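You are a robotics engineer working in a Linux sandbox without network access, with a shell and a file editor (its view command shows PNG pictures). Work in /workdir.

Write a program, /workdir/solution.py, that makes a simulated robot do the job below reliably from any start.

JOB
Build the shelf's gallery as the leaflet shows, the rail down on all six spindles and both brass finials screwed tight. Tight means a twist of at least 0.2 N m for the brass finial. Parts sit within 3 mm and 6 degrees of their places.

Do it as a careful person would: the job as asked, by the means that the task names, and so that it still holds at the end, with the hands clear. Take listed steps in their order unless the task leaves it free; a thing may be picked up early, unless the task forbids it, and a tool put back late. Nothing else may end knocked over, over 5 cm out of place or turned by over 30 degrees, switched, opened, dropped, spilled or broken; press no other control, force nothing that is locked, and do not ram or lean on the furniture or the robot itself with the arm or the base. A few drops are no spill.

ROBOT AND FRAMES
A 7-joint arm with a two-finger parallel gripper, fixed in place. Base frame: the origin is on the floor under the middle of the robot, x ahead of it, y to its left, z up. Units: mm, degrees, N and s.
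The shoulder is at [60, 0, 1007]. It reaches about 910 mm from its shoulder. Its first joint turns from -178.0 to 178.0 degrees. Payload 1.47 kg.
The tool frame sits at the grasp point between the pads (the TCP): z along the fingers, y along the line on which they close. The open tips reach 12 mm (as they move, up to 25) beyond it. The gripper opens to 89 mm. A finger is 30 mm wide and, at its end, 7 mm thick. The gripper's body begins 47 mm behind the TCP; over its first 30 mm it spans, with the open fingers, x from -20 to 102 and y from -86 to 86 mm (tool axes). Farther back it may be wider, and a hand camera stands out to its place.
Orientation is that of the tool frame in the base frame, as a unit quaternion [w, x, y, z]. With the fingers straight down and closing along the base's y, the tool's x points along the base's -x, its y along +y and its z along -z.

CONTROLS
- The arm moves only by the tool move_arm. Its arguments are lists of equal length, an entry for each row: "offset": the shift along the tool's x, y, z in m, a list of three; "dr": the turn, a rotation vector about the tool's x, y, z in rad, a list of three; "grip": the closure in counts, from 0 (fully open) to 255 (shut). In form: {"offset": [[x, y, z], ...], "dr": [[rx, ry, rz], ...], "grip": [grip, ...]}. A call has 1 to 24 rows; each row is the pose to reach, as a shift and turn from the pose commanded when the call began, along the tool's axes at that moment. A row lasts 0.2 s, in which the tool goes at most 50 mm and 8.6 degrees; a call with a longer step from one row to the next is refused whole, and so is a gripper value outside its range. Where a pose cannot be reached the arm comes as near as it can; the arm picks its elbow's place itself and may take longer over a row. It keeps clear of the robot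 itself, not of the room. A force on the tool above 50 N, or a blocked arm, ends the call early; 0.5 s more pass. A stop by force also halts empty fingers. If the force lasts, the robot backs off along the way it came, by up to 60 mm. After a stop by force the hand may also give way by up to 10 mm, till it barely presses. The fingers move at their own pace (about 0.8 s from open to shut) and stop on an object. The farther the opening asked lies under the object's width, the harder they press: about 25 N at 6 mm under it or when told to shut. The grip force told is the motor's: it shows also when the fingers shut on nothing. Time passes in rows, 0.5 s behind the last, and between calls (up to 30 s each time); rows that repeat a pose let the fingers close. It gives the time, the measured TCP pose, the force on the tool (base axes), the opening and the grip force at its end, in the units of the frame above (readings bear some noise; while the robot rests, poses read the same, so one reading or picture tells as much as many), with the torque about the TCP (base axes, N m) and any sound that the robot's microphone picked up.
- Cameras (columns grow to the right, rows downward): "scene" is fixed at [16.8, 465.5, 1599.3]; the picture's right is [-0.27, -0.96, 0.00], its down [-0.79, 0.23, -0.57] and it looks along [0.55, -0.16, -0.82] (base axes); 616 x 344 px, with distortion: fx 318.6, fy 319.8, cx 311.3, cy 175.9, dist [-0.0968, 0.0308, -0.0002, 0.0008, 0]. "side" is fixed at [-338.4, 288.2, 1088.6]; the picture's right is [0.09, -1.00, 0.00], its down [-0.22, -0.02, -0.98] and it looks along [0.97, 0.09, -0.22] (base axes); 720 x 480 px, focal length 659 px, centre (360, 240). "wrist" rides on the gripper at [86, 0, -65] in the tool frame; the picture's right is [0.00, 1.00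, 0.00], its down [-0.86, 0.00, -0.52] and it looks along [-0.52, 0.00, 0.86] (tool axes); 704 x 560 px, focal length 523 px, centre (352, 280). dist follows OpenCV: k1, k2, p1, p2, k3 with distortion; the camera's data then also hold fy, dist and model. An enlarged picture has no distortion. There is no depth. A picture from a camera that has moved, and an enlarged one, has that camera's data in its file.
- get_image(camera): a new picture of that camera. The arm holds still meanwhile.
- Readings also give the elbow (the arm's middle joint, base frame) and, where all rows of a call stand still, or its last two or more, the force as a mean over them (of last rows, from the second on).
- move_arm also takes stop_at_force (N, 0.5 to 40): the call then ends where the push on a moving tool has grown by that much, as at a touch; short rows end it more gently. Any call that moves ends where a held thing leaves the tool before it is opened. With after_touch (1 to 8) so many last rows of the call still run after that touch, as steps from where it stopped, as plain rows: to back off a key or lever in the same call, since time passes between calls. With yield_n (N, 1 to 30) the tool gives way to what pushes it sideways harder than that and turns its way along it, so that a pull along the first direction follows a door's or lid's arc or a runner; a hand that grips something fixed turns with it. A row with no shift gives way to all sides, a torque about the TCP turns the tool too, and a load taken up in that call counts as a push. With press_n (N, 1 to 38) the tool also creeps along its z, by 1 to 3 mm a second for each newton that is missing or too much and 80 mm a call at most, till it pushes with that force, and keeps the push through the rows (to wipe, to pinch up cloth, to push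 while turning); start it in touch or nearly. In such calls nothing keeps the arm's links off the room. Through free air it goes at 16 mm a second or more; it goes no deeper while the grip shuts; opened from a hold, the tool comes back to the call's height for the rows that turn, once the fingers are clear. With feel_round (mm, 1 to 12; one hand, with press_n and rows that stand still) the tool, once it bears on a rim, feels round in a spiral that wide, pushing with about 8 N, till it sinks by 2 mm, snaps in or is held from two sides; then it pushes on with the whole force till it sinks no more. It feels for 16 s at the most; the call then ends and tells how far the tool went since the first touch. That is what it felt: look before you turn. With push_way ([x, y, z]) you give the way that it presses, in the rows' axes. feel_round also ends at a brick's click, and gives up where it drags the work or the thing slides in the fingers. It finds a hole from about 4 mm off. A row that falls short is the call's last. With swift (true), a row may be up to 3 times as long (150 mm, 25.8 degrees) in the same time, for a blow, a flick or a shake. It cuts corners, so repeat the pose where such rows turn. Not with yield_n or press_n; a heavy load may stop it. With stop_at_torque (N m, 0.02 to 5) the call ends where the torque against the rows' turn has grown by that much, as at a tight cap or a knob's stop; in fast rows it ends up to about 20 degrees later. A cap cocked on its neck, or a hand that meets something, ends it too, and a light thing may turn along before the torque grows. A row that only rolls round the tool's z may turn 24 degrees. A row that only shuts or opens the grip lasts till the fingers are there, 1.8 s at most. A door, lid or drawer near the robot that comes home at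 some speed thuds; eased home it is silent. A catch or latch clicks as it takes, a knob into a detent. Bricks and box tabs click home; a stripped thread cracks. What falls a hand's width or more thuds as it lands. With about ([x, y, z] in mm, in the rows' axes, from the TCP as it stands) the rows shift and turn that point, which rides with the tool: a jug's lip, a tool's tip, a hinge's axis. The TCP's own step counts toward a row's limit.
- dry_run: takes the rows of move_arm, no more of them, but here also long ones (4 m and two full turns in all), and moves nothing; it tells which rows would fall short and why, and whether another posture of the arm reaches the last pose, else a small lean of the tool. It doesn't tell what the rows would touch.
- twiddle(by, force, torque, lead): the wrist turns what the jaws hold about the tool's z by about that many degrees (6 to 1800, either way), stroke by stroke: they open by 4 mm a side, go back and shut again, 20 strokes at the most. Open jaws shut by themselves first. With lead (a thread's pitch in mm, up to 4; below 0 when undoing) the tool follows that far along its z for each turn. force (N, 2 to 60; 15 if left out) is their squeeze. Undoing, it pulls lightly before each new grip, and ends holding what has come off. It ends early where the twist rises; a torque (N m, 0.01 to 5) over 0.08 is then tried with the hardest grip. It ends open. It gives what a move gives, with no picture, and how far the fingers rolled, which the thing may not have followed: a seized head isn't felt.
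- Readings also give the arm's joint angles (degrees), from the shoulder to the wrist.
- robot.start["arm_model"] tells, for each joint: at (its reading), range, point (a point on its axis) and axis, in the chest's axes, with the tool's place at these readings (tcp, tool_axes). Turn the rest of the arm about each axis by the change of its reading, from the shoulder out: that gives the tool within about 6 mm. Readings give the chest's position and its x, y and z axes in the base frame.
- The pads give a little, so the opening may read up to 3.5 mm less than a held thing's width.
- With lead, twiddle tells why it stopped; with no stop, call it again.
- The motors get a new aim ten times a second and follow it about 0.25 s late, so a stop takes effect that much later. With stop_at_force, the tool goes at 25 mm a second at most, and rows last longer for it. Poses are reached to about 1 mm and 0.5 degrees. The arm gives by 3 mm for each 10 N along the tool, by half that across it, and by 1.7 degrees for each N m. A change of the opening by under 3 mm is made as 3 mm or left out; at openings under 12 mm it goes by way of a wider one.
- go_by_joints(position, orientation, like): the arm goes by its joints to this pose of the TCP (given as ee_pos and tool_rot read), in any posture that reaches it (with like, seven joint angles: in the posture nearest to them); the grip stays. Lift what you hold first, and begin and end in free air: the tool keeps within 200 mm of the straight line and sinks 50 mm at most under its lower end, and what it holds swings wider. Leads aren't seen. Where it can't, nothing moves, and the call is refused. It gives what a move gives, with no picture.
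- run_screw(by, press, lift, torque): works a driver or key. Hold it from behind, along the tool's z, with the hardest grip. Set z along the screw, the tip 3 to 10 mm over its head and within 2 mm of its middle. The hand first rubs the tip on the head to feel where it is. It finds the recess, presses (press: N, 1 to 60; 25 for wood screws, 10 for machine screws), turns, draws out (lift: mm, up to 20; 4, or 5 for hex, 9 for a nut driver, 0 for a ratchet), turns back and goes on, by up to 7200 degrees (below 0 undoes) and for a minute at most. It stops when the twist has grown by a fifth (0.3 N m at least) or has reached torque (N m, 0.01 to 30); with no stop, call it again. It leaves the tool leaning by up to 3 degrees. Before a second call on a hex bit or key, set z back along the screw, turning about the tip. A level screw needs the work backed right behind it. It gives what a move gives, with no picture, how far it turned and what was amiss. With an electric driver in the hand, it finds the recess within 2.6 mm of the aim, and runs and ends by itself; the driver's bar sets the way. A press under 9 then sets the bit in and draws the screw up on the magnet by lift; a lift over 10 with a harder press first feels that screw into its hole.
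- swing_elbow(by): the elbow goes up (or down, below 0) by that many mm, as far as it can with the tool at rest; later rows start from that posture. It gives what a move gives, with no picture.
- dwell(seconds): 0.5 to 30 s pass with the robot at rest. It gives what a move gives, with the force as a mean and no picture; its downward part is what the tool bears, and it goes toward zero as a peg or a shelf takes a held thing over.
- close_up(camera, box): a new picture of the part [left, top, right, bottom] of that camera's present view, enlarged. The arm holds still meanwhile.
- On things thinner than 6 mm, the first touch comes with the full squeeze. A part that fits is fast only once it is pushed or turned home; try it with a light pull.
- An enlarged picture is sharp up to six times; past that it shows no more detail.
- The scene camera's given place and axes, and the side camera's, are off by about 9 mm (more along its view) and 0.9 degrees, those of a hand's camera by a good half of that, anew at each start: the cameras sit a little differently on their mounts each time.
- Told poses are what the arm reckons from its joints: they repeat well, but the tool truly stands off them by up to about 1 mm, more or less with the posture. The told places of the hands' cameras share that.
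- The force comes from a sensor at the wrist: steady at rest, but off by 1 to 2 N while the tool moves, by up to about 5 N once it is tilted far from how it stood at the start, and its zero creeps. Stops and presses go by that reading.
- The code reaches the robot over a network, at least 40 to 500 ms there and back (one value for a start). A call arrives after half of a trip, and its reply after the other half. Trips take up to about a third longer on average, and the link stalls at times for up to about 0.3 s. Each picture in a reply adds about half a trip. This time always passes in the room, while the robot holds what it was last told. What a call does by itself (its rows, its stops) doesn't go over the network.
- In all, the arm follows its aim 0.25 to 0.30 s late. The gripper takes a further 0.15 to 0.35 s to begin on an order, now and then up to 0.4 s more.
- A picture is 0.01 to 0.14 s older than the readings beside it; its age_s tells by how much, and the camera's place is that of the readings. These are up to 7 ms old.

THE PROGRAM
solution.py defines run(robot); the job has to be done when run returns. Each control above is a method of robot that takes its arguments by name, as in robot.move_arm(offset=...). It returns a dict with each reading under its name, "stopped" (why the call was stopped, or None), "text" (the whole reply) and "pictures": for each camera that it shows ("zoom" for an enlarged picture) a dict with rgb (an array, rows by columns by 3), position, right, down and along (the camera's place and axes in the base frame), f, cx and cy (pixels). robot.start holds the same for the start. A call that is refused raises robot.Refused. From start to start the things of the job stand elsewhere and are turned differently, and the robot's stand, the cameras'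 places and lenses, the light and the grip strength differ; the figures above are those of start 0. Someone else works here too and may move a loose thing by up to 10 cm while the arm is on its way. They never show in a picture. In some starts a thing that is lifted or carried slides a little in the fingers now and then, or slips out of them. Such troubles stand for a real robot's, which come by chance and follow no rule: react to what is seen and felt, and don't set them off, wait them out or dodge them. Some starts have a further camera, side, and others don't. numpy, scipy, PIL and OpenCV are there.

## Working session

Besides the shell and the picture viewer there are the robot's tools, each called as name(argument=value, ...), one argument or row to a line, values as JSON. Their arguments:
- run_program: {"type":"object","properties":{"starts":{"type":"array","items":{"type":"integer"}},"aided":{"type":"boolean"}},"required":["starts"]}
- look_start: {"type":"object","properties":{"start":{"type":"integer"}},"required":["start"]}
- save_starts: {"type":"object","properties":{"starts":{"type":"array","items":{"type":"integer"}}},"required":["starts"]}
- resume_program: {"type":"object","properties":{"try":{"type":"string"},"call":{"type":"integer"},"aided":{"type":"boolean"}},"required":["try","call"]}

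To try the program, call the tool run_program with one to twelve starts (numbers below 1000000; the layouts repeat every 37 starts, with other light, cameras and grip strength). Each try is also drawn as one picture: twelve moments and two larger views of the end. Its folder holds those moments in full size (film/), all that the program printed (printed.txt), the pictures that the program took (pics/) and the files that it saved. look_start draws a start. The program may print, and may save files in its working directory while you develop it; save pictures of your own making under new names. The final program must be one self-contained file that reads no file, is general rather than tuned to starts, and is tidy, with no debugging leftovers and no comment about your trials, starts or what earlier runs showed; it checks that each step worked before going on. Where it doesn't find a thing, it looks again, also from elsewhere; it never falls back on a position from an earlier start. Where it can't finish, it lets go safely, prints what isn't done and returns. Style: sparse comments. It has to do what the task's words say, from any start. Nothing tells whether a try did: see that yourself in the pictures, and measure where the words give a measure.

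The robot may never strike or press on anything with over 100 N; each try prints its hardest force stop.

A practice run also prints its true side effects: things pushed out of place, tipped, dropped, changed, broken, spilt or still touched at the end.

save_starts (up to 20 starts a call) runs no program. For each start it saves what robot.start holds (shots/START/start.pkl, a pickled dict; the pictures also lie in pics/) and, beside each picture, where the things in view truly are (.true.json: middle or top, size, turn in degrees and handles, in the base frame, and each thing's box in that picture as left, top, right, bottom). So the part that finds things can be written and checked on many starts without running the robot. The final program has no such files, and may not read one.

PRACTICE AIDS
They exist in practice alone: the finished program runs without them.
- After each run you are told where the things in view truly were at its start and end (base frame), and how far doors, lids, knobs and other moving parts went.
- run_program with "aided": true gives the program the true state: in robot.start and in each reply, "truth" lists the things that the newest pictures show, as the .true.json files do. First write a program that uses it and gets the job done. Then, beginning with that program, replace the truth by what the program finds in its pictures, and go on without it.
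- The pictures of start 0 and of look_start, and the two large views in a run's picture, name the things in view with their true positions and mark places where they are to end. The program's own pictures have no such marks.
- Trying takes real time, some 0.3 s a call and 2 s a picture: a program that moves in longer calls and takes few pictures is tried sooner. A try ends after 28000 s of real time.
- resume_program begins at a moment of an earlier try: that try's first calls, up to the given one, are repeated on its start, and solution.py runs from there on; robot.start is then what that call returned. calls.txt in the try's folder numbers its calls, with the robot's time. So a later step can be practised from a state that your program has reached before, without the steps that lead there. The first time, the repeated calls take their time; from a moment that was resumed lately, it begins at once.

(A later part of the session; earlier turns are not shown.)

```bash
cd /workdir && cat src/i_job.py
```

```text
class Hand:
    """Takes, carries and sets down things; a kind of None stands for the rail."""

    def __init__(self, planner):
        self.planner, self.scene, self.arm, self.space = planner, planner.scene, planner.arm, planner.space
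        self.kind = self.hold = None
        self.width = Arm.FULL

    def carrying(self, kind, hold):
        self.kind, self.hold = kind, hold
        self.arm.load = None if hold is None else apply(hold, kind.points if kind else box_edges(RAIL, 15))

    def hover(self, grasp):
        self.arm.open_to(grasp.opening)
        self.arm.travel(shifted(grasp.tool, HOVER * way_up(grasp.tool)))
        return self.arm.look()

    def reach_down(self, tool):
        arm, up = self.arm, way_up(tool)
        arm.go(shifted(tool, ((arm.aim[:3, 3] - tool[:3, 3]) @ up) * up))
        if arm.touch(tool):
            if (arm.aim[:3, 3] - tool[:3, 3]) @ up > 2.5:
                raise Trouble('the fingers met something')
            arm.go(shifted(arm.aim, up))

    def close_on(self, tool, grasp, kind):
        """Comes down to a thing, shuts the fingers, checks that it is between them and lifts it."""
        arm = self.arm
        self.width = grasp.width
        self.planner.failed.append(tool)
        self.reach_down(tool)
        arm.open_to(0)
        if not min(grasp.width, 24) - 6 < arm.opening < grasp.width + 2:
            arm.open_to(max(grasp.opening, arm.opening + 7))
            raise Trouble('the fingers did not close on it')
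        self.planner.failed.pop()
        self.carrying(kind, inv(arm.pose) @ tool @ grasp.hold)
        start = arm.aim
        arm.follow([shifted(start, d * UP) for d in (3, 6, 9, 13, 20, 30, 42, HOVER)])
        self.check_hold()

    def take(self, part, grasp):
        view = self.hover(grasp)
        shift = np.zeros(3)
        if view.sees(apply(part.pose, part.kind.points)).mean() > 0.5:
            seen, share = fit_part([view], part, (2.5, 1.2, 0.6), (1, 1, 1, 2, 2), self.space)
            shift = seen.centre - part.centre
            if share < 0.4 or norm(shift) > 3.5:
                raise Trouble('the %s has moved' % part.kind.name)
        self.close_on(shifted(grasp.tool, shift), grasp, part.kind)
        self.scene.parts.remove(part)
        self.scene.furnish()

    def take_rail(self, grasp):
        scene = self.scene
        seen, share = fit(lambda x: nudged(scene.rail, x), (0.01, 1, 0.3, 0.3, 0.1, 0.3), [self.hover(grasp)],
                          lambda view, T: visible(view, T, rail_contour(view, T), self.space, ['rail']), (2.5, 1.2, 0.6))
        if share < 0.4 or gap(seen, scene.rail)[0] > 3.5:
            raise Trouble('the rail has moved')
        self.close_on(seen @ inv(scene.rail) @ grasp.tool, grasp, None)
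        scene.rail = None
        scene.furnish()

    def holds(self):
        return self.hold is not None and self.arm.opening > min(self.width, 24) - 8

    def check_hold(self):
        if not self.holds():
            raise Trouble('it slipped out of the fingers')

    def let_go(self, rise=HOVER):
        arm = self.arm
        arm.open_to(max(self.width, arm.opening - 7) + 7)
        self.carrying(None, None)
        arm.go(shifted(arm.aim, rise * way_up(arm.aim)), 15)

    def measure_hold(self, view):
        """Finds how the thing sits in the fingers; returns whether it has slid."""
        self.check_hold()
        hold, share = fit_held(view, self.kind, self.hold) if self.kind else fit_held_rail(view, self.hold)
        if share < 0.4:
            raise Trouble('it does not show in the fingers')
        slide, twist = gap(self.hold, hold)
        self.carrying(self.kind, hold)
        return slide > 4 or twist > 6

    def carry(self, targets, rise):
        """Brings what is held over the best of the targets, and returns that one."""
        _, target = self.planner.setting(self.hold, targets, self.width, (), rise, self.kind is not None)
        if target is None:
            raise Trouble('no way to set it down')
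        hover = shifted(target @ inv(self.hold), rise * UP)
        if self.kind is None and self.space.load_clearance(apply(hover, self.arm.load)) < 14:
            hover = shifted(hover, max(0, self.scene.shelf[2, 3] + ROD.head + 15 - target[2, 3] - rise) * UP)
        self.planner.failed.append(hover)
        self.arm.travel(hover)
        self.check_hold()
        self.planner.failed.pop()
        return target

    def line_up(self, place, rise):
        """Holds the thing over its place on the shelf, and returns the tool's pose that puts it there."""
        arm, scene = self.arm, self.scene
        for _ in range(4):
            targets = [(0, place)] if self.kind else self.planner.either_end([(0, place)], arm.aim @ self.hold)
            target = self.carry(targets, rise)
            view, before = arm.look(), scene.shelf
            astray = self.measure_hold(view)
            if not scene.track_shelf([view]):
                hover = arm.aim
                if not scene.track_shelf(scene.close_views(place[None, :3, 3], 260, list(self.space.solids))):
                    raise Trouble('the shelf is not where it was')
                arm.travel(hover)
            place, target = (scene.shelf @ inv(before) @ T for T in (place, target))
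            if not astray:
                return target @ inv(self.hold)
        raise Trouble('it keeps sliding in the fingers')

    def height_over(self, tool):
        return self.arm.pose[2, 3] - tool[2, 3]

    def move_to_height(self, tool, height, force, gently=9):
        """Goes straight up or down to that height over a pose; returns whether it met something."""
        met = self.arm.touch(shifted(self.arm.aim, (tool[2, 3] + height - self.arm.aim[2, 3]) * UP), force, gently)
        self.check_hold()
        return met

    def land(self, targets, measure=True):
        """Lowers what is held onto the best of the targets, till it touches."""
        arm = self.arm
        target = self.carry(targets, 30)
        if measure and self.measure_hold(arm.look()):
            target = self.carry(targets, 30)
        tool = target @ inv(self.hold)
        arm.go(shifted(tool, 28 * UP))
        self.move_to_height(tool, -8, 2.5, 13)
        return self.height_over(tool)

    def set_down(self, targets, measure=True):
        self.land(targets, measure)
        part = Part(self.kind, self.arm.pose @ self.hold)
        self.let_go()
        self.scene.parts.append(part)
        self.scene.furnish()
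        return part

    def lay_rail(self, targets):
        """Sets the rail down; if it leans, the upper fingertip tips it over from just under its ridge."""
        arm = self.arm
        self.land(targets)
        if angle(arm.aim[:3, 2], -UP) > 20:
            ridge = apply(arm.aim @ self.hold, RAIL[:4] * [0, 1, 1])[:, 2].max()
            arm.open_to(arm.opening + 3.2)
            self.carrying(None, None)
            tip = apply(arm.aim, box([0], (-arm.opening / 2, arm.opening / 2), [tip_reach(arm.opening)]))[:, 2].max()
            back = way_up(arm.aim)
            arm.go(shifted(arm.aim, max(0, ridge - 2.8 - tip) / back[2] * back), 3)
            arm.touch(shifted(arm.aim, 11 * unit(flat(back))), 6, 11)
        self.let_go()

    def put_away(self):
        """Sets down whatever is held, just as it is held, and takes the hand clear."""
        arm = self.arm
        if self.holds():
            rise = self.space.table + 110 - arm.lowest(arm.aim)
            if rise < 1 or not arm.touch(shifted(arm.aim, rise * UP), 4, 3):
                T = arm.aim @ self.hold
                foot = (arm.load @ arm.aim[2, :3]).min() + arm.aim[2, 3] - T[2, 3]
                try:
                    spots = [(cost, pose(T[:3, :3], P - foot * UP)) for cost, P in self.planner.spots(T[:3, 3])]
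                    self.land(spots if self.kind else self.planner.beds(T), False)
                except Trouble:
                    if self.holds():
                        arm.touch(shifted(arm.aim, (self.space.table - 5 - arm.lowest(arm.aim)) * UP), 2.5)
        if arm.counts == arm.counts_for(0):
            arm.open_to(max(self.width, arm.opening) + 7)
        self.carrying(None, None)
        if arm.lowest(arm.aim) < self.space.table + 130:
            arm.touch(shifted(arm.aim, HOVER * way_up(arm.aim)), 8, 2)


class Job:
    """The steps of the leaflet, each checked, and tried again after a fresh look if it fails."""
    TIGHT, PATIENCE = 0.3, 20

    def __init__(self, robot):
        self.space = Space(740)
        self.arm = Arm(robot, self.space)
        self.scene = Scene(self.arm)
        self.planner = Planner(self.scene)
        self.hand = Hand(self.planner)
        self.rail_ready = False
        self.tight, self.tried = set(), []

    def choose(self, kinds):
        """The loose part to do next; last come those that gave trouble, and those at the table's edge, which may be marks on the floor."""
        parts = [part for part in self.scene.parts if part.kind in kinds]
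        if not parts:
            raise Trouble('a %s is missing' % kinds[0].name)
        part = min(parts, key=lambda p: (sum(norm(p.centre - P) < 20 for P in self.tried), p.kind is POST,
                                         norm(p.centre - self.arm.pose[:3, 3]) - 20 * min(within(self.scene.top, p.centre), 50)))
        self.tried.append(part.centre)
        return part

    def nearest(self, slots, part):
        return min(slots, key=lambda k: norm(self.scene.slot(k)[:3, 3] - part.centre))

    def restage(self, part, step):
        """Sets a part down where it is easier to take: on its foot if that can be done, or else lying."""
        kind, spots = part.kind, self.planner.spots(part.centre, [part])
        cost, grasp, targets = math.inf, None, []
        if not kind.pegged:
            targets = [(cost + abs(tilt) / 2, resting(kind, tilt, P)) for cost, P in spots for tilt in (0, 10, -10)]
            cost, grasp = self.planner.grasp(part, targets, SLIGHT_PITCHES)
        if cost > 125 + 40 * step:
            lying = [(cost, resting(kind, tilt, P)) for cost, P in spots[:2] for tilt in (76, -76, 104, -104)]
            _, other = self.planner.grasp(part, lying, PITCHES, skews=(0, 30, -30, 50, -50, 90))
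            if other:
                grasp, targets = other, lying
        if grasp is None:
            raise Trouble('no way to take the %s' % kind.name)
        self.hand.take(part, grasp)
        return self.hand.set_down(targets, grasp.width == 2 * kind.radius)

    def fetch(self, part, place, rise, pitches, pads=PADS):
        """Takes a part in a grasp that can bring it to its place."""
        for step in range(5):
            part = self.scene.inspect(part)
            _, grasp = self.planner.grasp(part, [(0, place)], pitches, rise, pads=pads)
            if grasp:
                return self.hand.take(part, grasp)
            part = self.restage(part, step)
        raise Trouble('the %s cannot be taken the right way' % part.kind.name)

    def seat_next(self):
        """Puts a spindle in its hole or a post on its rod."""
        arm, scene, hand = self.arm, self.scene, self.hand
        free = [k for k in range(len(ROW)) if k not in scene.seated]
        part = self.choose([ROW[k] for k in free])
        k = self.nearest([k for k in free if ROW[k] is part.kind], part)
        entry = ROD.head if part.kind is POST else PEGS[-1][0] - part.kind.head
        self.fetch(part, scene.place_of(k), entry + 25, SLIGHT_PITCHES)
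        for attempt in range(4):
            tool = hand.line_up(scene.place_of(k), entry + 22)
            arm.go(shifted(tool, (entry + 20) * UP))
            if hand.move_to_height(tool, entry - 5, 3) or attempt:
                arm.press(**({'feel_round': 4} if attempt else {}))
            if hand.height_over(tool) < entry - 4:
                hand.move_to_height(tool, -6, 5)
            if hand.height_over(tool) < 2:
                break
            hand.move_to_height(tool, entry + 22, 15, 2)
        else:
            raise Trouble('the %s does not go in' % part.kind.name)
        hand.let_go(75)
        scene.seated.add(k)
        scene.furnish()
        points = apply(scene.place_of(k), part.kind.points[::15])
        if not scene.is_seated([arm.look()], k) and not scene.is_seated(scene.close_views(points, 220, [('seated', k)]), k):
            raise Trouble('the %s does not stand in its place' % part.kind.name)

    def handle_rail(self):
        """Gets the rail to lie ready and, once the row stands, puts it on."""
        scene, planner = self.scene, self.planner
        if len(scene.seated) == len(ROW):
            scene.check_gallery()
            if len(scene.seated) < len(ROW) or scene.railed:
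                return scene.survey()
        scene.inspect_rail()
        _, grasp = planner.rail_grasp(planner.either_end([(0, scene.rail_place())], scene.rail))
        self.rail_ready = grasp is not None
        if grasp is None:
            beds = planner.beds(scene.rail)
            _, grasp = planner.rail_grasp(beds, rough=True)
            if grasp is None:
                self.rail_ready = True
                raise Trouble('no way to take the rail')
            self.hand.take_rail(grasp)
            self.hand.lay_rail(beds)
            scene.survey()
        elif len(scene.seated) == len(ROW):
            self.hand.take_rail(grasp)
            self.mount_rail()

    def mount_rail(self):
        """Lowers the rail over the rods, which it hides; each miss tells which end is off and narrows the search."""
        arm, scene, hand = self.arm, self.scene, self.hand
        entry = ROD.head - RAIL_LEVEL
        place, search = hand.line_up(scene.rail_place(), entry + 15) @ hand.hold, RodSearch()
        for _ in range(14):
            tool = slid(place, search.guess()) @ inv(hand.hold)
            arm.go(shifted(tool, (entry + 12) * UP))
            torque = arm.torque
            blocked = hand.move_to_height(tool, entry - 5, 4)
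            tipping = (arm.torque - torque) @ place[:3, 1]
            search.learn(inv(place) @ arm.pose @ hand.hold, [blocked or tipping > 0.12, blocked or tipping < -0.12])
            if not blocked and abs(tipping) <= 0.12:
                hand.move_to_height(tool, -3, 8, 14)
            if hand.height_over(tool) < 2:
                break
            hand.move_to_height(tool, entry + 15, 15, 2)
            if hand.measure_hold(arm.look()):
                place = hand.line_up(scene.rail_place(), entry + 15) @ hand.hold
        else:
            raise Trouble('the rail does not go down')
        hand.let_go()
        scene.railed = True
        scene.furnish()
        scene.check_gallery()
        if not scene.railed:
            raise Trouble('the rail is not down')

    def cap_next(self):
        """Sets a finial on a rod so that its thread catches, and screws it down."""
        arm, scene, hand = self.arm, self.scene, self.hand
        part = self.choose([FINIAL])
        k = self.nearest({0, 7} - scene.capped, part)
        entry = ROD.head - RAIL_LEVEL - np.ptp(RAIL[:, 2])
        self.fetch(part, scene.finial_place(k), HOVER, [0], PADS[:2])
        for attempt in range(5):
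            tool = hand.line_up(scene.finial_place(k), entry + 22)
            arm.go(shifted(tool, (entry + 20) * UP))
            hand.move_to_height(tool, 2, 3, 12)
            arm.press(**({'feel_round': 3} if attempt % 2 else {}))
            if hand.move_to_height(tool, entry + 22, 2.5, 30) and hand.height_over(tool) < entry:
                break
        else:
            raise Trouble('the finial does not catch its thread')
        hand.carrying(None, None)
        scene.capped.add(k)
        scene.furnish()
        self.screw(k)

    def resume_screwing(self, k):
        scene, hand, width = self.scene, self.hand, 2 * FINIAL.radius
        views = scene.check_gallery()
        if k in scene.capped:
            hold, place = holding(FINIAL, 0), shifted(scene.finial_place(k), scene.finial_height(views, k) * UP)
            _, target = self.planner.setting(hold, [(0, place)], width + 7, [('finial', k)])
            if target is None:
                raise Trouble('no way to reach the finial')
            hand.hover(Grasp(target @ inv(hold), width + 14, hold, width))
            hand.width = width
            hand.reach_down(target @ inv(hold))
            self.screw(k)

    def screw(self, k):
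        arm, scene = self.arm, self.scene
        for _ in range(4):
            arm.twiddle(1080, force=15, torque=self.TIGHT, lead=1)
            if arm.stopped:
                break
        slipped = re.search(r'at about ([\d.]+) N m', arm.stopped)
        twist = float(slipped[1]) if slipped else self.TIGHT * ('torque asked' in arm.stopped)
        self.hand.let_go()
        views = scene.close_views(apply(scene.finial_place(k), FINIAL.points[::15]), 200, [('finial', k), ('rod', k)])
        scene.track_shelf(views)
        height = scene.finial_height(views, k)
        if twist < 0.23 or height is None or height > 1.5:
            raise Trouble('the finial is not tight')
        self.tight.add(k)

    def undone(self):
        scene = self.scene
        return ([ROW[k].name + ' %d is not in its place' % (k + 1) for k in range(len(ROW)) if k not in scene.seated]
                + ['the rail is not down'] * (not scene.railed)
                + ['finial %d is not tight' % (i + 1) for i, k in enumerate((0, 7)) if k not in self.tight & scene.capped])

    def step(self):
        scene = self.scene
        if not scene.railed and (not self.rail_ready or len(scene.seated) == len(ROW)):
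            self.handle_rail()
        elif not scene.railed:
            self.seat_next()
        elif scene.capped - self.tight:
            self.resume_screwing(min(scene.capped - self.tight))
        else:
            self.cap_next()

    def run(self):
        scene, troubles, stale = self.scene, 0, False
        for _ in range(80):
            try:
                if stale:
                    self.hand.put_away()
                if scene.top is None:
                    scene.begin()
                elif stale:
                    scene.survey()
                if (stale or not scene.seated) and scene.lacks():
                    scene.survey(wide=True)
                stale = False
                self.tight &= scene.capped
                if not self.undone():
                    break
                self.step()
            except (Trouble, self.arm.robot.Refused) as trouble:
                print('looking again:', trouble)
                troubles, stale = troubles + 1, True
                if troubles > self.PATIENCE:
                    break
        try:
            self.hand.put_away()
            self.arm.rise(250)
        except (Trouble, self.arm.robot.Refused) as trouble:
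            print('could not draw back:', trouble)
        print('not done: ' + '; '.join(self.undone()) if self.undone() else 'the gallery is built')


def run(robot):
    Job(robot).run()
```

```bash
cd /workdir && cat src/a_base.py src/c_kinds.py src/d_space.py
```

```text
import math
import re
from contextlib import suppress
from functools import lru_cache

import cv2
import numpy as np
from scipy.ndimage import gaussian_filter
from scipy.optimize import least_squares
from scipy.spatial.distance import cdist
from scipy.spatial.transform import Rotation

UP = np.array([0.0, 0.0, 1.0])


def unit(v):
    v = np.asarray(v, float)
    return v / (np.linalg.norm(v, axis=-1, keepdims=True) + 1e-12)


def norm(v):
    return float(np.linalg.norm(v))


def flat(v):
    return np.array([v[0], v[1], 0.0])


def heading(deg):
    return np.array([math.cos(math.radians(deg)), math.sin(math.radians(deg)), 0.0])


def bearing(v):
    return math.degrees(math.atan2(v[1], v[0]))


def angle(a, b):
    return math.degrees(math.acos(float(np.clip(unit(a) @ unit(b), -1, 1))))


def turn(axis, deg):
    return Rotation.from_rotvec(unit(axis) * math.radians(deg)).as_matrix()


def rotvec(R):
    return Rotation.from_matrix(R).as_rotvec()


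def from_rotvec(v):
    return Rotation.from_rotvec(v).as_matrix()


def align(a, b):
    """The smallest turn that takes direction a to b."""
    c = np.cross(unit(a), unit(b))
    return turn(c if norm(c) > 1e-9 else across(a), angle(a, b))


def across(a):
    return unit(np.cross(a, [1, 0, 0] if abs(unit(a)[0]) < 0.9 else [0, 1, 0]))


def pose(R, p):
    T = np.eye(4)
    T[:3, :3], T[:3, 3] = R, p
    return T


def inv(T):
    return pose(T[:3, :3].T, -T[:3, :3].T @ T[:3, 3])


def apply(T, p):
    return np.asarray(p, float) @ T[:3, :3].T + T[:3, 3]


def shifted(T, v):
    return pose(T[:3, :3], T[:3, 3] + v)


def turned(T, R, about):
    return pose(R @ T[:3, :3], about + R @ (T[:3, 3] - about))


def frame(z, y):
    z = unit(z)
    y = unit(y - (y @ z) * z)
    return np.column_stack([np.cross(y, z), y, z])


def blend(A, B, t):
    return pose(A[:3, :3] @ from_rotvec(t * rotvec(A[:3, :3].T @ B[:3, :3])), A[:3, 3] + t * (B[:3, 3] - A[:3, 3]))


def gap(A, B):
    return norm(A[:3, 3] - B[:3, 3]), math.degrees(norm(rotvec(A[:3, :3].T @ B[:3, :3])))


class Kinematics:
    """Closed-form kinematics of the arm; the last joint's angle spans its redundancy."""
    LINKS = [(0, 0, 0), (0, -90, 0), (0, 90, 293), (52.5, 90, 0), (77.5, 90, 342.5), (0, 90, 0), (76, -90, 247)]

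    def __init__(self, start):
        model = start['arm_model']
        self.shoulder = np.array(start['chest position']) + model['point'][0]
        self.low, self.high = np.array(model['range'], float).T

    def frames(self, q):
        q = np.radians(np.atleast_2d(q) * [1, 1, 1, -1, 1, 1, 1] + [0, 0, 0, 180, 0, 0, 0])
        T = np.tile(pose(np.eye(3), self.shoulder), (len(q), 1, 1))
        out = []
        for i, (a, alpha, d) in enumerate(self.LINKS):
            c, s = np.cos(q[:, i]), np.sin(q[:, i])
            ca, sa = math.cos(math.radians(alpha)), math.sin(math.radians(alpha))
            M = np.zeros((len(q), 4, 4))
            M[:, 0, 0], M[:, 0, 1], M[:, 0, 3] = c, -s, a
            M[:, 1, 0], M[:, 1, 1], M[:, 1, 2], M[:, 1, 3] = s * ca, c * ca, -sa, -sa * d
            M[:, 2, 0], M[:, 2, 1], M[:, 2, 2], M[:, 2, 3] = s * sa, c * sa, ca, ca * d
            M[:, 3, 3] = 1
            T = T @ M
            out.append(T)
        return np.stack(out, 1)

    def postures(self, T, q7=None):
        q7 = np.radians(np.arange(-170, 171, 5.0) if q7 is None else q7)
        R, z7 = T[:3, :3], T[:3, 2]
        x6 = np.outer(np.cos(q7), R[:, 0]) - np.outer(np.sin(q7), R[:, 1])
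        z6 = np.cross(x6, z7)
        W = T[:3, 3] - 247 * z7 - 76 * x6 - self.shoulder
        L = np.linalg.norm(W, axis=1)
        l1, l2 = math.hypot(293, 52.5), math.hypot(342.5, 77.5)
        b1, b2 = math.atan2(52.5, 293), math.atan2(77.5, 342.5)
        ok = (L < l1 + l2 - 0.5) & (L > 200)
        q7, x6, z6, W, L = q7[ok], x6[ok], z6[ok], W[ok], L[ok]
        w = W / L[:, None]
        at_wrist = np.arccos((L * L + l2 * l2 - l1 * l1) / (2 * L * l2))
        at_shoulder = np.arccos((L * L + l1 * l1 - l2 * l2) / (2 * L * l1))
        q4 = math.pi - at_wrist - at_shoulder - b1 - b2
        e1 = unit(z6 - np.sum(z6 * w, 1)[:, None] * w)
        e2 = np.cross(w, e1)
        g = at_wrist + b2
        c = np.sum(z6 * w, 1) / np.tan(g) / (np.sum(z6 * e1, 1) + 1e-12)
        out = []
        for sign in (1, -1):
            n = c[:, None] * e1 + sign * np.sqrt(np.clip(1 - c * c, 0, 1))[:, None] * e2
            z5 = np.cos(g)[:, None] * w - np.sin(g)[:, None] * n
            h = (at_shoulder + b1)[:, None]
            z3, x3 = np.cos(h) * w + np.sin(h) * n, np.sin(h) * w - np.cos(h) * n
            z4 = np.cross(x3, z3)
            x4 = np.cos(q4)[:, None] * x3 + np.sin(q4)[:, None] * z3
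            x5 = np.cross(z5, z6)
            q5 = np.arctan2(np.sum(np.cross(x4, x5) * z5, 1), np.sum(x4 * x5, 1))
            q6 = np.arctan2(np.sum(np.cross(x5, x6) * z6, 1), np.sum(x5 * x6, 1))
            for flip in (1, -1):
                q2 = flip * np.arccos(np.clip(z3[:, 2], -1, 1))
                q1 = np.arctan2(flip * z3[:, 1], flip * z3[:, 0])
                z2 = np.column_stack([-np.sin(q1), np.cos(q1), 0 * q1])
                x2 = np.cross(z2, z3)
                q3 = np.arctan2(np.sum(np.cross(x2, x3) * z3, 1), np.sum(x2 * x3, 1))
                out.append(np.degrees(np.column_stack([q1, q2, q3, math.pi - q4, q5, q6, q7]))[np.abs(c) <= 1])
        q = np.vstack(out)
        return q[np.all((q > self.low + 3) & (q < self.high - 3), 1)]


class Kind:
    """A turned part: its colour, its painted profile as (z, radius), and the tilts in which it lies at rest."""

    def __init__(self, name, tint, profile, tilts, pegs=()):
        self.name, self.tint, self.profile, self.tilts = name, tint, profile, tilts
        self.pieces, self.rough = lathe(profile), lathe(profile, 16)
        self.foot, self.head = profile[0][0], profile[-1][0]
        self.radius = max(r for _, r in profile)
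        self.pegged = bool(pegs)
        self.reversible = profile[0][1] == profile[-1][1]
        whole = [(-z, r) for z, r in pegs[::-1]] + list(profile) + list(pegs)
        self.whole = np.array(whole).T
        heights = np.union1d(self.whole[0], np.arange(whole[0][0], whole[-1][0], 4.0))
        self.points = np.vstack([ring(np.interp(z, *self.whole), z, 14) for z in heights])
        slopes = np.degrees(np.arctan2(*np.diff(profile, axis=0).T[::-1]))
        bends = np.abs(np.diff(np.concatenate([[90], slopes, [-90]])))
        self.rings = np.vstack([ring(r, z, int(4 * r)) for (z, r), bend in zip(profile, bends) if bend > 38])

    def resting_height(self, tilt):
        return -min(z * math.cos(math.radians(tilt)) - r * math.sin(math.radians(tilt)) for z, r in self.profile)

    def contour(self, view, T):
        return [(*outline(view, T, self.pieces, max(1.0, 2.5 / view.scale(T[:3, 3]))), self.tint)]

    def creases(self, view, T):
        """The sharp rings, which show in any light."""
        rays = unit(apply(inv(T), view.eye) - self.rings)
        probes = self.rings[:, None] + rays[:, None] * np.geomspace(0.6, 40, 16)[:, None]
        buried = np.linalg.norm(probes[..., :2], axis=2) < np.interp(probes[..., 2], *self.whole, 0, 0) - 0.05
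        points = self.rings[~buried.any(1) & view.inside(view.project(apply(T, self.rings)), 4)]
        along = view.project(apply(T, points + 0.01 * np.cross(UP, points))) - view.project(apply(T, points))
        return [(points, unit(along)[:, ::-1] * [1, -1], None)]


SPINDLE = mirrored([(5.1, 7.95), (14.6, 4.65), (18.05, 6.55), (21.7, 4.3), (23.5, 7.5), (28.5, 7.5)])
PEGS = [(28.6, 3), (34, 3), (36.5, 1.5)]
WHITE = Kind('white spindle', 'white', SPINDLE, (90,), PEGS)
GREEN = Kind('green spindle', 'green', SPINDLE, (90,), PEGS)
POST = Kind('post', 'green', mirrored([(5.4, 11.5), (9.55, 8.6), (13.5, 10.55), (17.5, 8.55), (20.55, 12), (28.5, 12)]), (90,))
FINIAL = Kind('finial', 'brass', [(-18.65, 9), (-16.7, 9), (-13.7, 5.9), (-8.4, 7.8), (-4.85, 12.4), (4.7, 12.3), (12.35, 1.9)], (76, 92, 143))

# The shelf's frame lies on its top, in the middle of the row, with y toward its free side.
ROW = [POST, WHITE, GREEN, WHITE, WHITE, GREEN, WHITE, POST]
SLOTS = box((np.arange(8) - 3.5) * 52, [0], [0])
SHELF_HEIGHT, BOARD_HEIGHT, HOLE_RADIUS, RAIL_LEVEL = 22, 9, 3.3, 57
SHELF = box((-210, 210), (-25, 95), (-SHELF_HEIGHT, 0))
ROD = Kind('rod', 'brass', [(0, 3), (78.9, 3), (80, 1.9)], ())
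RAIL = box((-200, 200), (-11, 11), (-6.5, 6.5))
SPINDLE_BOARD = box((-75, 75), (-100, 100), (-BOARD_HEIGHT, 0))
HOLDERS = np.array([[-35, -55, 10], [35, -55, 10], [-35, 5, 10]])
HOLDER = box((-15, 15), (-15, 15), (-10, 0))
RAIL_BOARD = box((-150, 150), (-35, 35), (-BOARD_HEIGHT, 0))
BARS = [box((x - 3, x + 3), (-25, 25), (0, 8)) for x in (-105, 105)]
# The leaflet's frame lies on the table, in the middle of its front edge; the sheet leans back.
LEAFLET = box((-210, 210), (0, 193), (0, 3))
SHEET = box((-213, 213), (-6, 3), (0, 300))
SHEET_LEAN = pose(turn([1, 0, 0], -28), [0, 0, 0])


def hand_boxes(opening):
    """The hand as boxes in tool axes, one side of its mirror plane: lows and highs."""
    y, z = opening / 2, tip_reach(opening)
    boxes = np.array([
        (-15.2, y, z - 42, 15.2, y + 7, z), (-8.5, y, z - 42, 8.5, y + 14, z - 7),
        (-16, y, z - 72, 16, y + 21, z - 38), (-13, y, z - 90, 13, y + 37, z - 51), (-10, y, z - 100, 10, y + 54, z - 62),
        (-29, -55, -80, 29, 55, -45), (-36, -56, -115, 36, 56, -80), (-44, -54, -190, 44, 54, -115),
        (-64, -22, -133, -30, 22, -82), (70, -25, -111, 119, 25, -59), (30, -13, -145, 92, 13, -88)])
    return boxes[:, :3], boxes[:, 3:]


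@lru_cache(64)
def hand_corners(opening):
    low, high = hand_boxes(opening)
    corners = np.concatenate([np.where(k, high, low) for k in box((0, 1), (0, 1), (0, 1))])
    return np.vstack([corners, corners * [1, -1, 1]])


def box_distance(points, low, high):
    d = np.maximum(low - points, points - high)
    return np.linalg.norm(np.maximum(d, 0), axis=-1) + np.minimum(d.max(-1), 0)


def box_edges(corners, step):
    low, high = corners.min(0), corners.max(0)
    spans = [np.linspace(a, b, int((b - a) / step) + 2) for a, b in zip(low, high)]
    return np.vstack([box(*[spans[k] if k == axis else (low[k], high[k]) for k in range(3)]) for axis in range(3)])


class Solid:
    """An obstacle: a box, given by its corners, or else points on its outside."""

    def __init__(self, T, points):
        self.bounds = (points.min(0), points.max(0)) if len(points) == 8 else None
        self.points = apply(T, box_edges(points, 5) if self.bounds else points)
        self.back = inv(T)
        self.middle = (self.points.min(0) + self.points.max(0)) / 2
        self.radius = np.linalg.norm(self.points - self.middle, axis=1).max()

    def distance(self, points):
        if self.bounds:
            return box_distance(apply(self.back, points), *self.bounds)
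        return cdist(points, self.points).min(1)


class Space:
    """The table's height and the things on it, for keeping the arm clear."""

    def __init__(self, table):
        self.table = table
        self.solids = {}

    def near(self, P, reach, skip=()):
        return [s for name, s in self.solids.items() if name not in skip and norm(s.middle - P) < s.radius + reach]

    def hand_clearance(self, T, opening, skip=(), load=None):
        low, high = hand_boxes(opening)
        corners = apply(T, hand_corners(opening))
        least = corners[:, 2].min() - self.table
        solids = self.near(apply(T, [0, 0, -60]), 190, skip)
        if solids and least > -1:
            points = apply(inv(T), np.vstack([s.points for s in solids]))
            points[:, 1] = np.abs(points[:, 1])
            points = points[np.all((points > low.min(0) - 30) & (points < high.max(0) + 30), 1)]
            least = min([least, box_distance(points[:, None], low, high).min(initial=30)]
                        + [s.distance(corners).min() for s in solids if s.bounds])
        if load is not None:
            # A long thing may tilt in the fingers.
            least = min(least, self.load_clearance(apply(T, load), skip, 0.12 * np.abs(load[:, 0])))
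        return least

    def load_clearance(self, points, skip=(), slack=0):
        middle = points.mean(0)
        solids = self.near(middle, np.linalg.norm(points - middle, axis=1).max() + 50, skip)
        return min((d - slack).min() for d in [points[:, 2] - self.table] + [s.distance(points) for s in solids])

    def arm_clearance(self, frames):
        elbow, wrist, flange = frames[3, :3, 3], frames[5, :3, 3], apply(frames[6], [0, 0, -200])
        bend = wrist - 180 * frames[4, :3, 2]
        points = np.vstack([np.linspace(elbow, bend, 3), np.linspace(bend, wrist, 4), np.linspace(wrist, flange, 3)])
        boxes = [s for s in self.near(wrist, 400) if s.bounds]
        return min([points[:, 2].min() - self.table - 45] + [s.distance(points).min() for s in boxes]) - 62

    def hidden(self, eye, points, skip=()):
        """Which of the points lie behind another thing, seen from eye."""
        out = np.zeros(len(points), bool)
        rays = unit(points - eye)
        far = np.linalg.norm(points - eye, axis=1)
        for s in self.near(points.mean(0), 200, skip):
            if not s.bounds:
                along = rays @ (s.points - eye).T
                off = np.sum((s.points - eye) ** 2, 1) - along ** 2
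                out |= np.any((off < 9) & (along < far[:, None] - 3), 1)
            else:
                o, d = apply(s.back, eye), rays @ s.back[:3, :3].T + 1e-9
                a, b = (s.bounds[0] - o) / d, (s.bounds[1] - o) / d
                enter, leave = np.minimum(a, b).max(1), np.maximum(a, b).min(1)
                out |= (leave - enter > 2) & (enter < far - 4)
        return out
```

```bash
cd /workdir && cat src/e_arm.py; cat /tmp/diag.py; cat exp/dev.py; cat exp/lay.py
```

```text
class Trouble(Exception):
    """A step didn't work; the caller looks again and retries."""


def downward(p, camera_bearing, tilt=0):
    """A tool pose with the fingers down and the camera toward a bearing; tilt raises the camera's side."""
    x = heading(camera_bearing)
    return pose(np.column_stack([x, np.cross(x, UP), -UP]) @ turn([0, 1, 0], tilt), p)


class Arm:
    FULL = 88.8

    def __init__(self, robot, space):
        self.robot, self.space = robot, space
        self.model = Kinematics(robot.start)
        self.lens = Lens()
        self.load = None
        self.read(robot.start)
        self.aim = self.pose.copy()
        self.counts = self.counts_for(self.opening)

    def read(self, reply):
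        w, x, y, z = reply['tool_rot']
        self.pose = pose(Rotation.from_quat([x, y, z, w]).as_matrix(), reply['ee_pos'])
        self.q = np.array(reply['joint angles'], float)
        self.opening = float(reply['width'])
        self.force, self.torque = np.array(reply['wrist_force']), np.array(reply['ft_torque'])
        self.stopped = reply.get('stopped') or ''
        self.text = reply['text']

    def counts_for(self, opening):
        return int(np.clip(round((self.FULL - opening) / 0.3483), 0, 255))

    def look(self):
        return View(self.robot.get_image(camera='wrist')['pictures']['wrist'], self.lens, self.opening, self.load)

    def rows(self, poses, counts=None, **options):
        """Runs through the poses; returns whether the call ran to its end."""
        counts = counts or [self.counts] * len(poses)
        steps = [inv(self.aim) @ T for T in poses]
        self.read(self.robot.move_arm(offset=[(D[:3, 3] / 1000).tolist() for D in steps],
                                      dr=[rotvec(D[:3, :3]).tolist() for D in steps], grip=counts, **options))
        self.counts = counts[-1]
        miss, twist = gap(self.pose, poses[-1])
        short = max(gap(self.aim, poses[-1])) > 0.01 and (miss > 2.5 + 0.35 * norm(self.force) or twist > 2 + 2 * norm(self.torque))
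        if 'press_n' in options or 'yield_n' in options:
            self.settle()
        elif self.stopped or short:
            path = [self.aim] + list(poses)
            path = [blend(A, B, t) for A, B in zip(path, path[1:]) for t in np.linspace(0, 1, 21)]
            self.settle()
            nearest = min(path, key=lambda T: np.dot(gap(T, self.aim), (1, 1)))
            if np.dot(gap(nearest, self.aim), (1, 1)) < 2.5:
                self.aim = nearest
            self.stopped = self.stopped or 'fell short' * (miss > 6 or twist > 4)
        else:
            self.aim = poses[-1].copy()
        return not self.stopped

    def settle(self):
        """Takes the commanded pose from the readings, allowing for how far the arm gives."""
        z = self.pose[:3, 2]
        push = self.force if norm(self.force) > 3 else np.zeros(3)
        self.aim = shifted(self.pose, -0.15 * (push + (push @ z) * z))

    def line(self, T, step=25, **options):
        distance, twist = gap(self.aim, T)
        n = max(1, math.ceil(distance / step), math.ceil(twist / 7))
        return self.follow([blend(self.aim, T, (i + 1) / n) for i in range(n)], **options)

    def follow(self, poses, **options):
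        return all(self.rows(poses[i:i + 24], **options) for i in range(0, len(poses), 24))

    def touch(self, T, force=4.0, gently=10):
        """Goes toward T, slowly over the last millimetres; returns whether it met something on the way."""
        distance, twist = gap(self.aim, T)
        gently = min(gently, distance)
        left = np.concatenate([np.linspace(distance, gently, math.ceil((distance - gently) / 5) + 1)[1:],
                               np.linspace(gently, 0, max(math.ceil(gently / 1.5), math.ceil(twist / 7)) + 1)[1:]])
        if self.follow([blend(T, self.aim, d / max(distance, 1e-6)) for d in left], stop_at_force=force):
            return False
        if 'force' not in self.stopped:
            raise Trouble('the arm was stopped: ' + self.stopped)
        return True

    def go(self, T, step=25):
        if not self.line(T, step):
            raise Trouble('the arm was stopped: ' + self.stopped)

    def press(self, **options):
        """Pushes down lightly and gives way sideways, so that a chamfer can guide what is held."""
        self.rows([self.aim] * 10, press_n=6, push_way=(-self.aim[2, :3]).tolist(), **(options or {'yield_n': 1}))

    def twiddle(self, by, **options):
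        self.read(self.robot.twiddle(by=by, **options))
        self.settle()
        self.counts = self.counts_for(self.opening)

    def open_to(self, opening):
        if self.counts != self.counts_for(opening):
            self.rows([self.aim] * 2, [self.counts_for(opening)] * 2)

    def strain(self, q):
        """How awkward postures are."""
        q = np.atleast_2d(q)
        over = np.maximum(np.abs(q - [0, 20, 0, 95, 0, 55, 0]) - [95, 60, 40, 55, 70, 65, 125], 0)
        return 0.3 * np.abs(q[:, 2]) + 0.1 * np.abs(q[:, 4]) + over @ [4, 1, 1, 3, 1, 1.5, 1.5]

    def posture(self, T, near=None, fine=False):
        """The best posture for a pose and its cost, or None."""
        Q = self.model.postures(T, np.arange(-172, 173, 1.0 if fine else 4.0))
        Q = Q[(Q[:, 3] > 30) & (np.abs(Q[:, 2]) < 110) & (np.abs(Q[:, 4]) < 120) & (Q[:, 5] > -50)]
        if not len(Q):
            return None, math.inf
        cost = self.strain(Q)
        rank = cost if near is None else 0.3 * cost + np.abs(Q - near).sum(1)
        return Q[np.argmin(rank)], cost[np.argmin(rank)]

    def reachable(self, poses):
        """The cost of passing through the poses in one posture."""
        q, worst = self.posture(poses[0])
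        for T in poses[1:]:
            if q is None:
                break
            last, (q, cost) = q, self.posture(T, q)
            worst = math.inf if q is None or np.abs(q - last).max() > 50 else max(worst, cost)
        return worst

    def lowest(self, T, opening=None):
        """The height of the hand's lowest point: with the given opening, or as it is and with its load."""
        points = hand_corners(opening or self.opening)
        if opening is None and self.load is not None:
            points = np.vstack([points, self.load])
        return (points @ T[2, :3]).min() + T[2, 3]

    def raised(self, q, height):
        T = self.model.frames(q)[0, -1]
        rise = height - self.lowest(T)
        if rise < 5:
            return q
        for back in (0, 30, 70, 130):
            up, _ = self.posture(shifted(T, rise * UP - back * unit(flat(T[:3, 3] - self.model.shoulder))), q, True)
            if up is not None:
                return up
        return q

    def room(self, a, b, margin):
        """Whether the straight way in joint angles from a to b stays clear."""
        ends = self.model.frames(np.array([a, b]))[:, -1]
        distance, twist = gap(*ends)
        n = int(distance / 15 + twist / (3 if self.load is not None else 7) + np.abs(a - b).max() / 10) + 2
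        clear = [self.space.hand_clearance(T, self.opening, load=self.load) for T in ends]
        for t, F in zip(np.linspace(0, 1, n), self.model.frames(np.linspace(a, b, n))):
            need = min(margin, clear[0] - 2 + 0.2 * t * distance, clear[1] - 2 + 0.2 * (1 - t) * distance)
            if self.space.hand_clearance(F[-1], self.opening, load=self.load) < need or self.space.arm_clearance(F) < 0:
                return False
        return True

    def route(self, goal):
        ends = self.model.frames(np.array([self.q, goal]))[:, -1]
        distance, twist = gap(*ends)
        if distance < 70 and np.abs(goal - self.q).max() < 50 and self.room(self.q, goal, 12):
            return [goal]
        heights = (115, 150, 200, 290) if self.load is None else (55, 70, 85, 100, 120, 150, 200, 290)
        stages = {}
        # The lowest way that is clear; a degree of lift at the shoulder raises its middle by about 15 mm.
        for height, lift in sorted(box(heights, (0, 3, 7, 15, 30), [0])[:, :2].tolist(), key=lambda o: o[0] + 16 * o[1]):
            if height not in stages:
                a, b = (self.raised(q, self.space.table + height) for q in (self.q, goal))
                stages[height] = [a, b] if self.room(self.q, a, 3) and self.room(b, goal, 3) else []
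            way = stages[height]
            if way and lift:
                way = [way[0], np.mean(way, 0) - [0, lift, 0, 0, 0, lift, 0], way[1]]
            if way and all(self.room(a, b, 12) for a, b in zip(way, way[1:])):
                return way + [goal]
        raise Trouble('no clear way for the arm')

    def by_joints(self, q, T=None):
        """Goes straight in joint angles to a posture; returns False if the robot declines."""
        T = self.model.frames(q)[0, -1] if T is None else T
        x, y, z, w = Rotation.from_matrix(T[:3, :3]).as_quat()
        try:
            self.read(self.robot.go_by_joints(position=T[:3, 3].tolist(), orientation=[w, x, y, z], like=q.tolist()))
        except self.robot.Refused:
            return False
        self.aim = T.copy()
        if self.stopped or gap(self.pose, T)[0] > 4:
            reason = self.stopped or 'fell short'
            self.read(self.robot.dwell(seconds=0.5))
            self.settle()
            raise Trouble('the arm was stopped: ' + reason)
        return True

    def leg(self, a, b, T=None):
        """Goes from posture a to b; where the joints can't, the tool takes the same way by rows."""
        if np.abs(self.q - a).max() < 10 or self.room(self.q, b, 12):
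            if self.by_joints(b, T) or self.by_joints((self.q + b) / 2) and self.by_joints(b, T):
                return
            a = self.q
        way = list(self.model.frames(np.linspace(a, b, int(np.abs(b - a).max() / 20) + 2))[1:, -1])
        for P in way if T is None else way[:-1] + [T]:
            self.go(P)

    def rise(self, height):
        self.leg(self.q, self.raised(self.q, self.space.table + height))

    def travel(self, T):
        """Goes to a pose through free air, over the things on the table."""
        goal, _ = self.posture(T, fine=True)
        if goal is None:
            raise Trouble('out of reach')
        last = self.q
        for q in self.route(goal)[:-1]:
            if np.abs(q - last).max() > 1 and np.abs(q - goal).max() > 1e-6:
                self.leg(last, q)
                last = q
        self.leg(last, goal, T)

    def aimed(self, P, distance, camera_bearing, tilt):
        """The tool pose from which the camera has P in the middle of its picture."""
        T = downward(np.zeros(3), camera_bearing, tilt)
        return shifted(T, P - apply(T @ CAMERA @ self.lens.mount, [0, -0.06 * distance, distance]))

    def viewpoint(self, points, distance, skip=(), apart=(), side=None):
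        """A pose to see the points from: at an angle to the eyes in apart, or as near to a given side as may be."""
        P = points.mean(0)
        options = []
        for swing in range(-180, 180, 20):
            for tilt in (-20, -5, 10, 25, 40, 55, 65):
                for far in (distance, distance * 1.35):
                    T = self.aimed(P, far, bearing(self.aim[:3, 0]) + swing, tilt)
                    eye = apply(T, CAMERA[:3, 3])
                    cost = abs(angle(eye - P, UP) - 30) if side is None else 2 * angle(eye - P, side)
                    cost += 0.1 * abs(swing) + (far - distance) / 4 + sum(3 * max(0, 38 - angle(eye - P, e - P)) for e in apart)
                    options.append((cost, T, eye))
        best, least = None, math.inf
        for cost, T, eye in sorted(options, key=lambda o: o[0]):
            if cost >= least:
                break
            cost += 0.5 * self.posture(T)[1]
            if cost < least and self.space.hand_clearance(T, self.opening, load=self.load) > 20:
                cost += 150 * self.space.hidden(eye, points, skip).mean()
                if cost < least:
                    best, least = T, cost
        if best is None:
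            raise Trouble('no place to look from')
        return best
exec(open('/workdir/exp/lay.py').read())
from multiprocessing import Pool
def held(roll,x,depth,half):
    R=turn([1,0,0],roll); c=RAIL[:4]@R.T; y=c[:,1].max(); top=c[c[:,1]>y-0.2,2].max()
    return pose(turn([0,1,0],180)@turn(UP,half)@R,[x,0,tip_reach(2*y)-depth+top]),2*y
def one(a):
    s,(d,n)=a; out='%2d'%s
    sc=lscene(d,n,True); pl=Planner(sc); sc.rail=None; sc.furnish()
    B=[T for c,T in sc.boards if c is RAIL_BOARD][0]; B=shifted(B,8*UP)
    if B[:3,1]@B[:3,3]<0: B=slid(B,[0,0,0,180])
    def bed(y,roll):
        R=turn([1,0,0],roll); return slid(B,[0,y,0,0])@pose(R,-(RAIL@R.T)[:,2].min()*UP)
    out+=' r %3.0f'%norm(B[:2,3]-[60,0])
    for sign in (1,-1):
        res=[]
        for name,rolls,ys in (('take',[180],(0,19,-19)),('set',[180+sign*66,180+sign*72],(0,15,-15))):
            best=(math.inf,)
            for depth in (4.5,3):
                for half in (0,180):
                  for x in (0,55,-55):
                    h,w=held(180+sign*30.6,x,depth,half)
                    for roll in rolls:
                        for y in ys:
                            T=bed(y,roll)@inv(h); c=pl.passage(T,openings(w) if name=='take' else [w+7],(),30)[0]
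                            if c<math.inf: best=min(best,(round(c+300/depth-66+abs(x)/2),depth,y,int(np.sign(-T[:3,2]@B[:3,1])*angle(T[:3,2],-UP))))
            res.append((name,best))
        out+=' | '+' '.join('%s %s'%r for r in res)
    return out
for r in Pool(4).map(one,sorted(layouts().items())): print(r)


import pickle as _pk, functools as _ft, os as _os, time as _tm, traceback as _tb
np.set_printoptions(suppress=True,precision=2,linewidth=190)
_LOG=open('log.txt','w'); _print=print
def dbg(*a): _print(*a,file=_LOG,flush=True)
_PICS=[]; _N=[0]; _D=[0]; _TRUTH=[None]; _JOB=[None]
def _fmt(x):
    if isinstance(x,Part): return '%s@%s/%.0f'%(x.kind.name,np.round(x.centre,1),angle(x.axis,UP))
    if isinstance(x,Kind): return x.name
    if isinstance(x,Grasp): return 'G(psi%.0f lean%.0f x%.0f z%.0f open%s w%.0f)'%(math.degrees(math.atan2(x.hold[0,2],-x.hold[2,2])),angle(x.tool[:3,2],-UP),x.hold[0,3],x.hold[2,3],x.opening,x.width)
    if isinstance(x,np.ndarray): return 'T%s z%s'%(np.round(x[:3,3],1),np.round(x[:3,2],2)) if x.shape==(4,4) else (str(np.round(x,1)) if x.size<8 else 'arr')
    if isinstance(x,(float,np.floating)): return '%.2f'%x
    if isinstance(x,View): return 'v%d'%x.n
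    if isinstance(x,(tuple,list)): return '('+' '.join(map(_fmt,x))+')' if len(x)<7 else 'list%d'%len(x)
    if isinstance(x,(int,str,bool,np.bool_,type(None))): return str(x)
    return '.'
def _trace(cls,name,after=None,quiet=False):
    f=getattr(cls,name) if cls else globals()[name]
    def g(*a,**k):
        if not quiet: dbg('  '*_D[0]+'>',name,*[_fmt(x) for x in a[bool(cls):]])
        _D[0]+=1; t0=_tm.time()
        try: r=f(*a,**k)
        except Trouble as e: dbg('  '*_D[0]+'!',name,e); raise
        finally: _D[0]-=1
        if r is not None or after: dbg('  '*_D[0]+'<',name,_fmt(r),after(*a) if after else '','%.0fs'%(_tm.time()-t0) if _tm.time()-t0>3 else '')
        return r
    setattr(cls,name,g) if cls else globals().__setitem__(name,g)
class _Robot:
    def __init__(s,r): s.r=r; s.start=r.start; s.Refused=r.Refused
    def __getattr__(s,n):
        def f(**k):
            try: r=getattr(s.r,n)(**k)
            except s.r.Refused as e: dbg('  '*_D[0]+'REFUSED',n,e,np.array(k.get('like',0)),np.array(k.get('position',0)),_JOB[0].arm.q); raise
            _N[0]+=1
            if r.get('truth'): _TRUTH[0]=r['truth']
            if n not in('get_image','go_by_joints','close_up','dry_run') or r.get('stopped'):
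                dbg('  '*_D[0]+'#%d'%_N[0],n,len(k.get('grip',[])) or '',{a:b for a,b in k.items() if a not in('offset','dr','grip','position','orientation','like')} or '','p',np.array(r['ee_pos']),'F',np.array(r['wrist_force']),'w',r['width'],(r.get('stopped') or '').replace('the force on the tool changed by as much as was asked; the commanded pose now lies on the row\'s line, as far along as the tool got','TOUCH'),
                    *([l for l in r['text'].split('\n') if not l.startswith(('time','ee_pos','tool_rot','wrist_force','width','grasp_f','joint','elbow','chest'))] if n=='twiddle' or 'sound' in r['text'] or 'feel_round' in k or 'stop_at_torque' in k else []))
            return r
        return f
_oldlook=Arm.look
def _look(self,*a,**k):
    v=_oldlook(self,*a,**k); v.n=_N[0]; j=_JOB[0]
    _PICS.append(dict(n=v.n,told=v.told,f=v.f,centre=v.centre,opening=v.opening,mount=self.lens.mount,pine=self.lens.pine,q=self.q,hold=j and j.hand.hold,kind=j and j.hand.kind and j.hand.kind.name,width=j and j.hand.width,ready=j and j.rail_ready,tight=j and set(j.tight),shelf=j and j.scene.shelf,seated=j and set(j.scene.seated),truth=_TRUTH[0],
        parts=j and [(p.kind.name,p.pose) for p in j.scene.parts],rail=j and j.scene.rail,railed=j and j.scene.railed,capped=j and set(j.scene.capped),boards=j and [(c is RAIL_BOARD,T) for c,T in j.scene.boards],leaflet=j and j.scene.leaflet,top=j and j.scene.top,table=self.space.table))
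    return v
Arm.look=_look
_oldfit=fit
def fit(place,spreads,views,contour,reaches):
    T,share=_oldfit(place,spreads,views,contour,reaches); _LAST[:]=[share,inv(place(np.zeros(len(spreads))))@T,[v.n for v in views][:3]]
    return T,share
_LAST=[]
def _last(*a): return 'share %.2f d %s r %s %s'%(_LAST[0],_LAST[1][:3,3],np.degrees(rotvec(_LAST[1][:3,:3])),_LAST[2])
def _stock(sc,*a): return 'table %.1f rail %s boards %d leaflet %s parts %s'%(sc.space.table,_fmt(sc.rail),len(sc.boards),sc.leaflet is not None,' '.join(_fmt(p) for p in sc.parts))
def _mh(h,v):
    if not h.kind: return 'rail hold %s pitch %.1f'%(h.hold[:3,3],90-angle(h.hold[:3,0],UP))
    return 'share %.2f d %s r %.1f v%d'%(_FH[0],_FH[1][:3,3],np.degrees(rotvec(_FH[1][:3,:3]))[1],v.n)
_FH=[0,0]; _oldfh=fit_held
def fit_held(view,kind,hold):
    r=_oldfh(view,kind,hold); _FH[:]=[r[1],inv(hold)@r[0]]; return r
_oldroute=Arm.route
def _route(self,goal):
    r=_oldroute(self,goal)
    if self.load is not None and len(r)>1: dbg('  '*_D[0]+'route',[int(self.lowest(self.model.frames(q)[0,-1])-self.space.table) for q in [self.q]+r],'turn %.0f'%np.abs(goal-self.q).max())
    return r
Arm.route=_route
_oldlearn=RodSearch.learn
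def _learn(self,rail,missed): dbg('  '*_D[0]+'rods',(apply(rail,SLOTS[::7])-SLOTS[::7]).ravel(),missed); _oldlearn(self,rail,missed)
RodSearch.learn=_learn
for _n in 'restage seat_next handle_rail mount_rail cap_next resume_screwing screw'.split(): _trace(Job,_n)
for _n in 'set_down lay_rail put_away'.split(): _trace(Hand,_n)
for _n in 'land line_up'.split(): _trace(Hand,_n,None,True)
_trace(Hand,'measure_hold',_mh,True)
_oldclose=Hand.close_on
def _close(self,*a,**k): dbg('  '*_D[0]+'hover fit',_last()); return _oldclose(self,*a,**k)
Hand.close_on=_close
_trace(Scene,'take_stock',_stock,True); _trace(Scene,'track_shelf',_last,True); _trace(Scene,'inspect',_last,True); _trace(Scene,'inspect_rail',lambda s:_fmt(s.rail),True); _trace(Scene,'survey')
_trace(Scene,'audit',lambda s,v:'seated %s railed %s capped %s'%(sorted(s.seated),s.railed,s.capped),True)
_oldst=Scene.standing
def _st(self,views,kind,*a):
    r=_oldst(self,views,kind,*a)
    if len(views)<3 or kind is FINIAL and r is not None or r is None and _LAST[0]>0.35: dbg('  '*_D[0]+'standing',kind.name,_fmt(r),_last())
    return r
Scene.standing=_st
_trace(None,'fit_rail',None,True)
_trace(None,'calibrate',None,True); _trace(Planner,'grasp',None,True); _trace(Planner,'rail_grasp',None,True)
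def print(*a): dbg('PRINT',*a); _print(*a)
Job.PATIENCE=6
def main(job): job.run()
def run(robot):
    t0=_tm.time(); c0=_tm.process_time()
    try: _JOB[0]=Job(_Robot(robot)); main(_JOB[0])
    except Exception: dbg(_tb.format_exc()[-700:]); print(_tb.format_exc().split('\n')[-2][-150:])
    finally: _pk.dump(_PICS,open('pics.pkl','wb')); dbg('END calls',_N[0],'pics',len(_PICS),'real %.0f cpu %.0f'%(_tm.time()-t0,_tm.process_time()-c0))
exec(open('/workdir/exp/vlib.py').read())
def layouts():
    out={}
    for d in sorted(glob.glob('runs/03[0-5]_start*')+glob.glob('runs/041_*')+glob.glob('runs/029_*')):
        s=int(d.split('start')[1])%37
        try: R=rec(d)
        except Exception: continue
        ps=[p for p in R.values() if p['top'] is not None and p['rail'] is not None and len(p['boards'])==3]
        if ps: out[s]=(d,ps[0]['n'])
    return out
def lscene(d,n,built):
    sc=rscene(d,n)
    if built: sc.seated=set(range(8)); sc.parts=[p for p in sc.parts if p.kind is FINIAL]
    sc.furnish(); return sc
```

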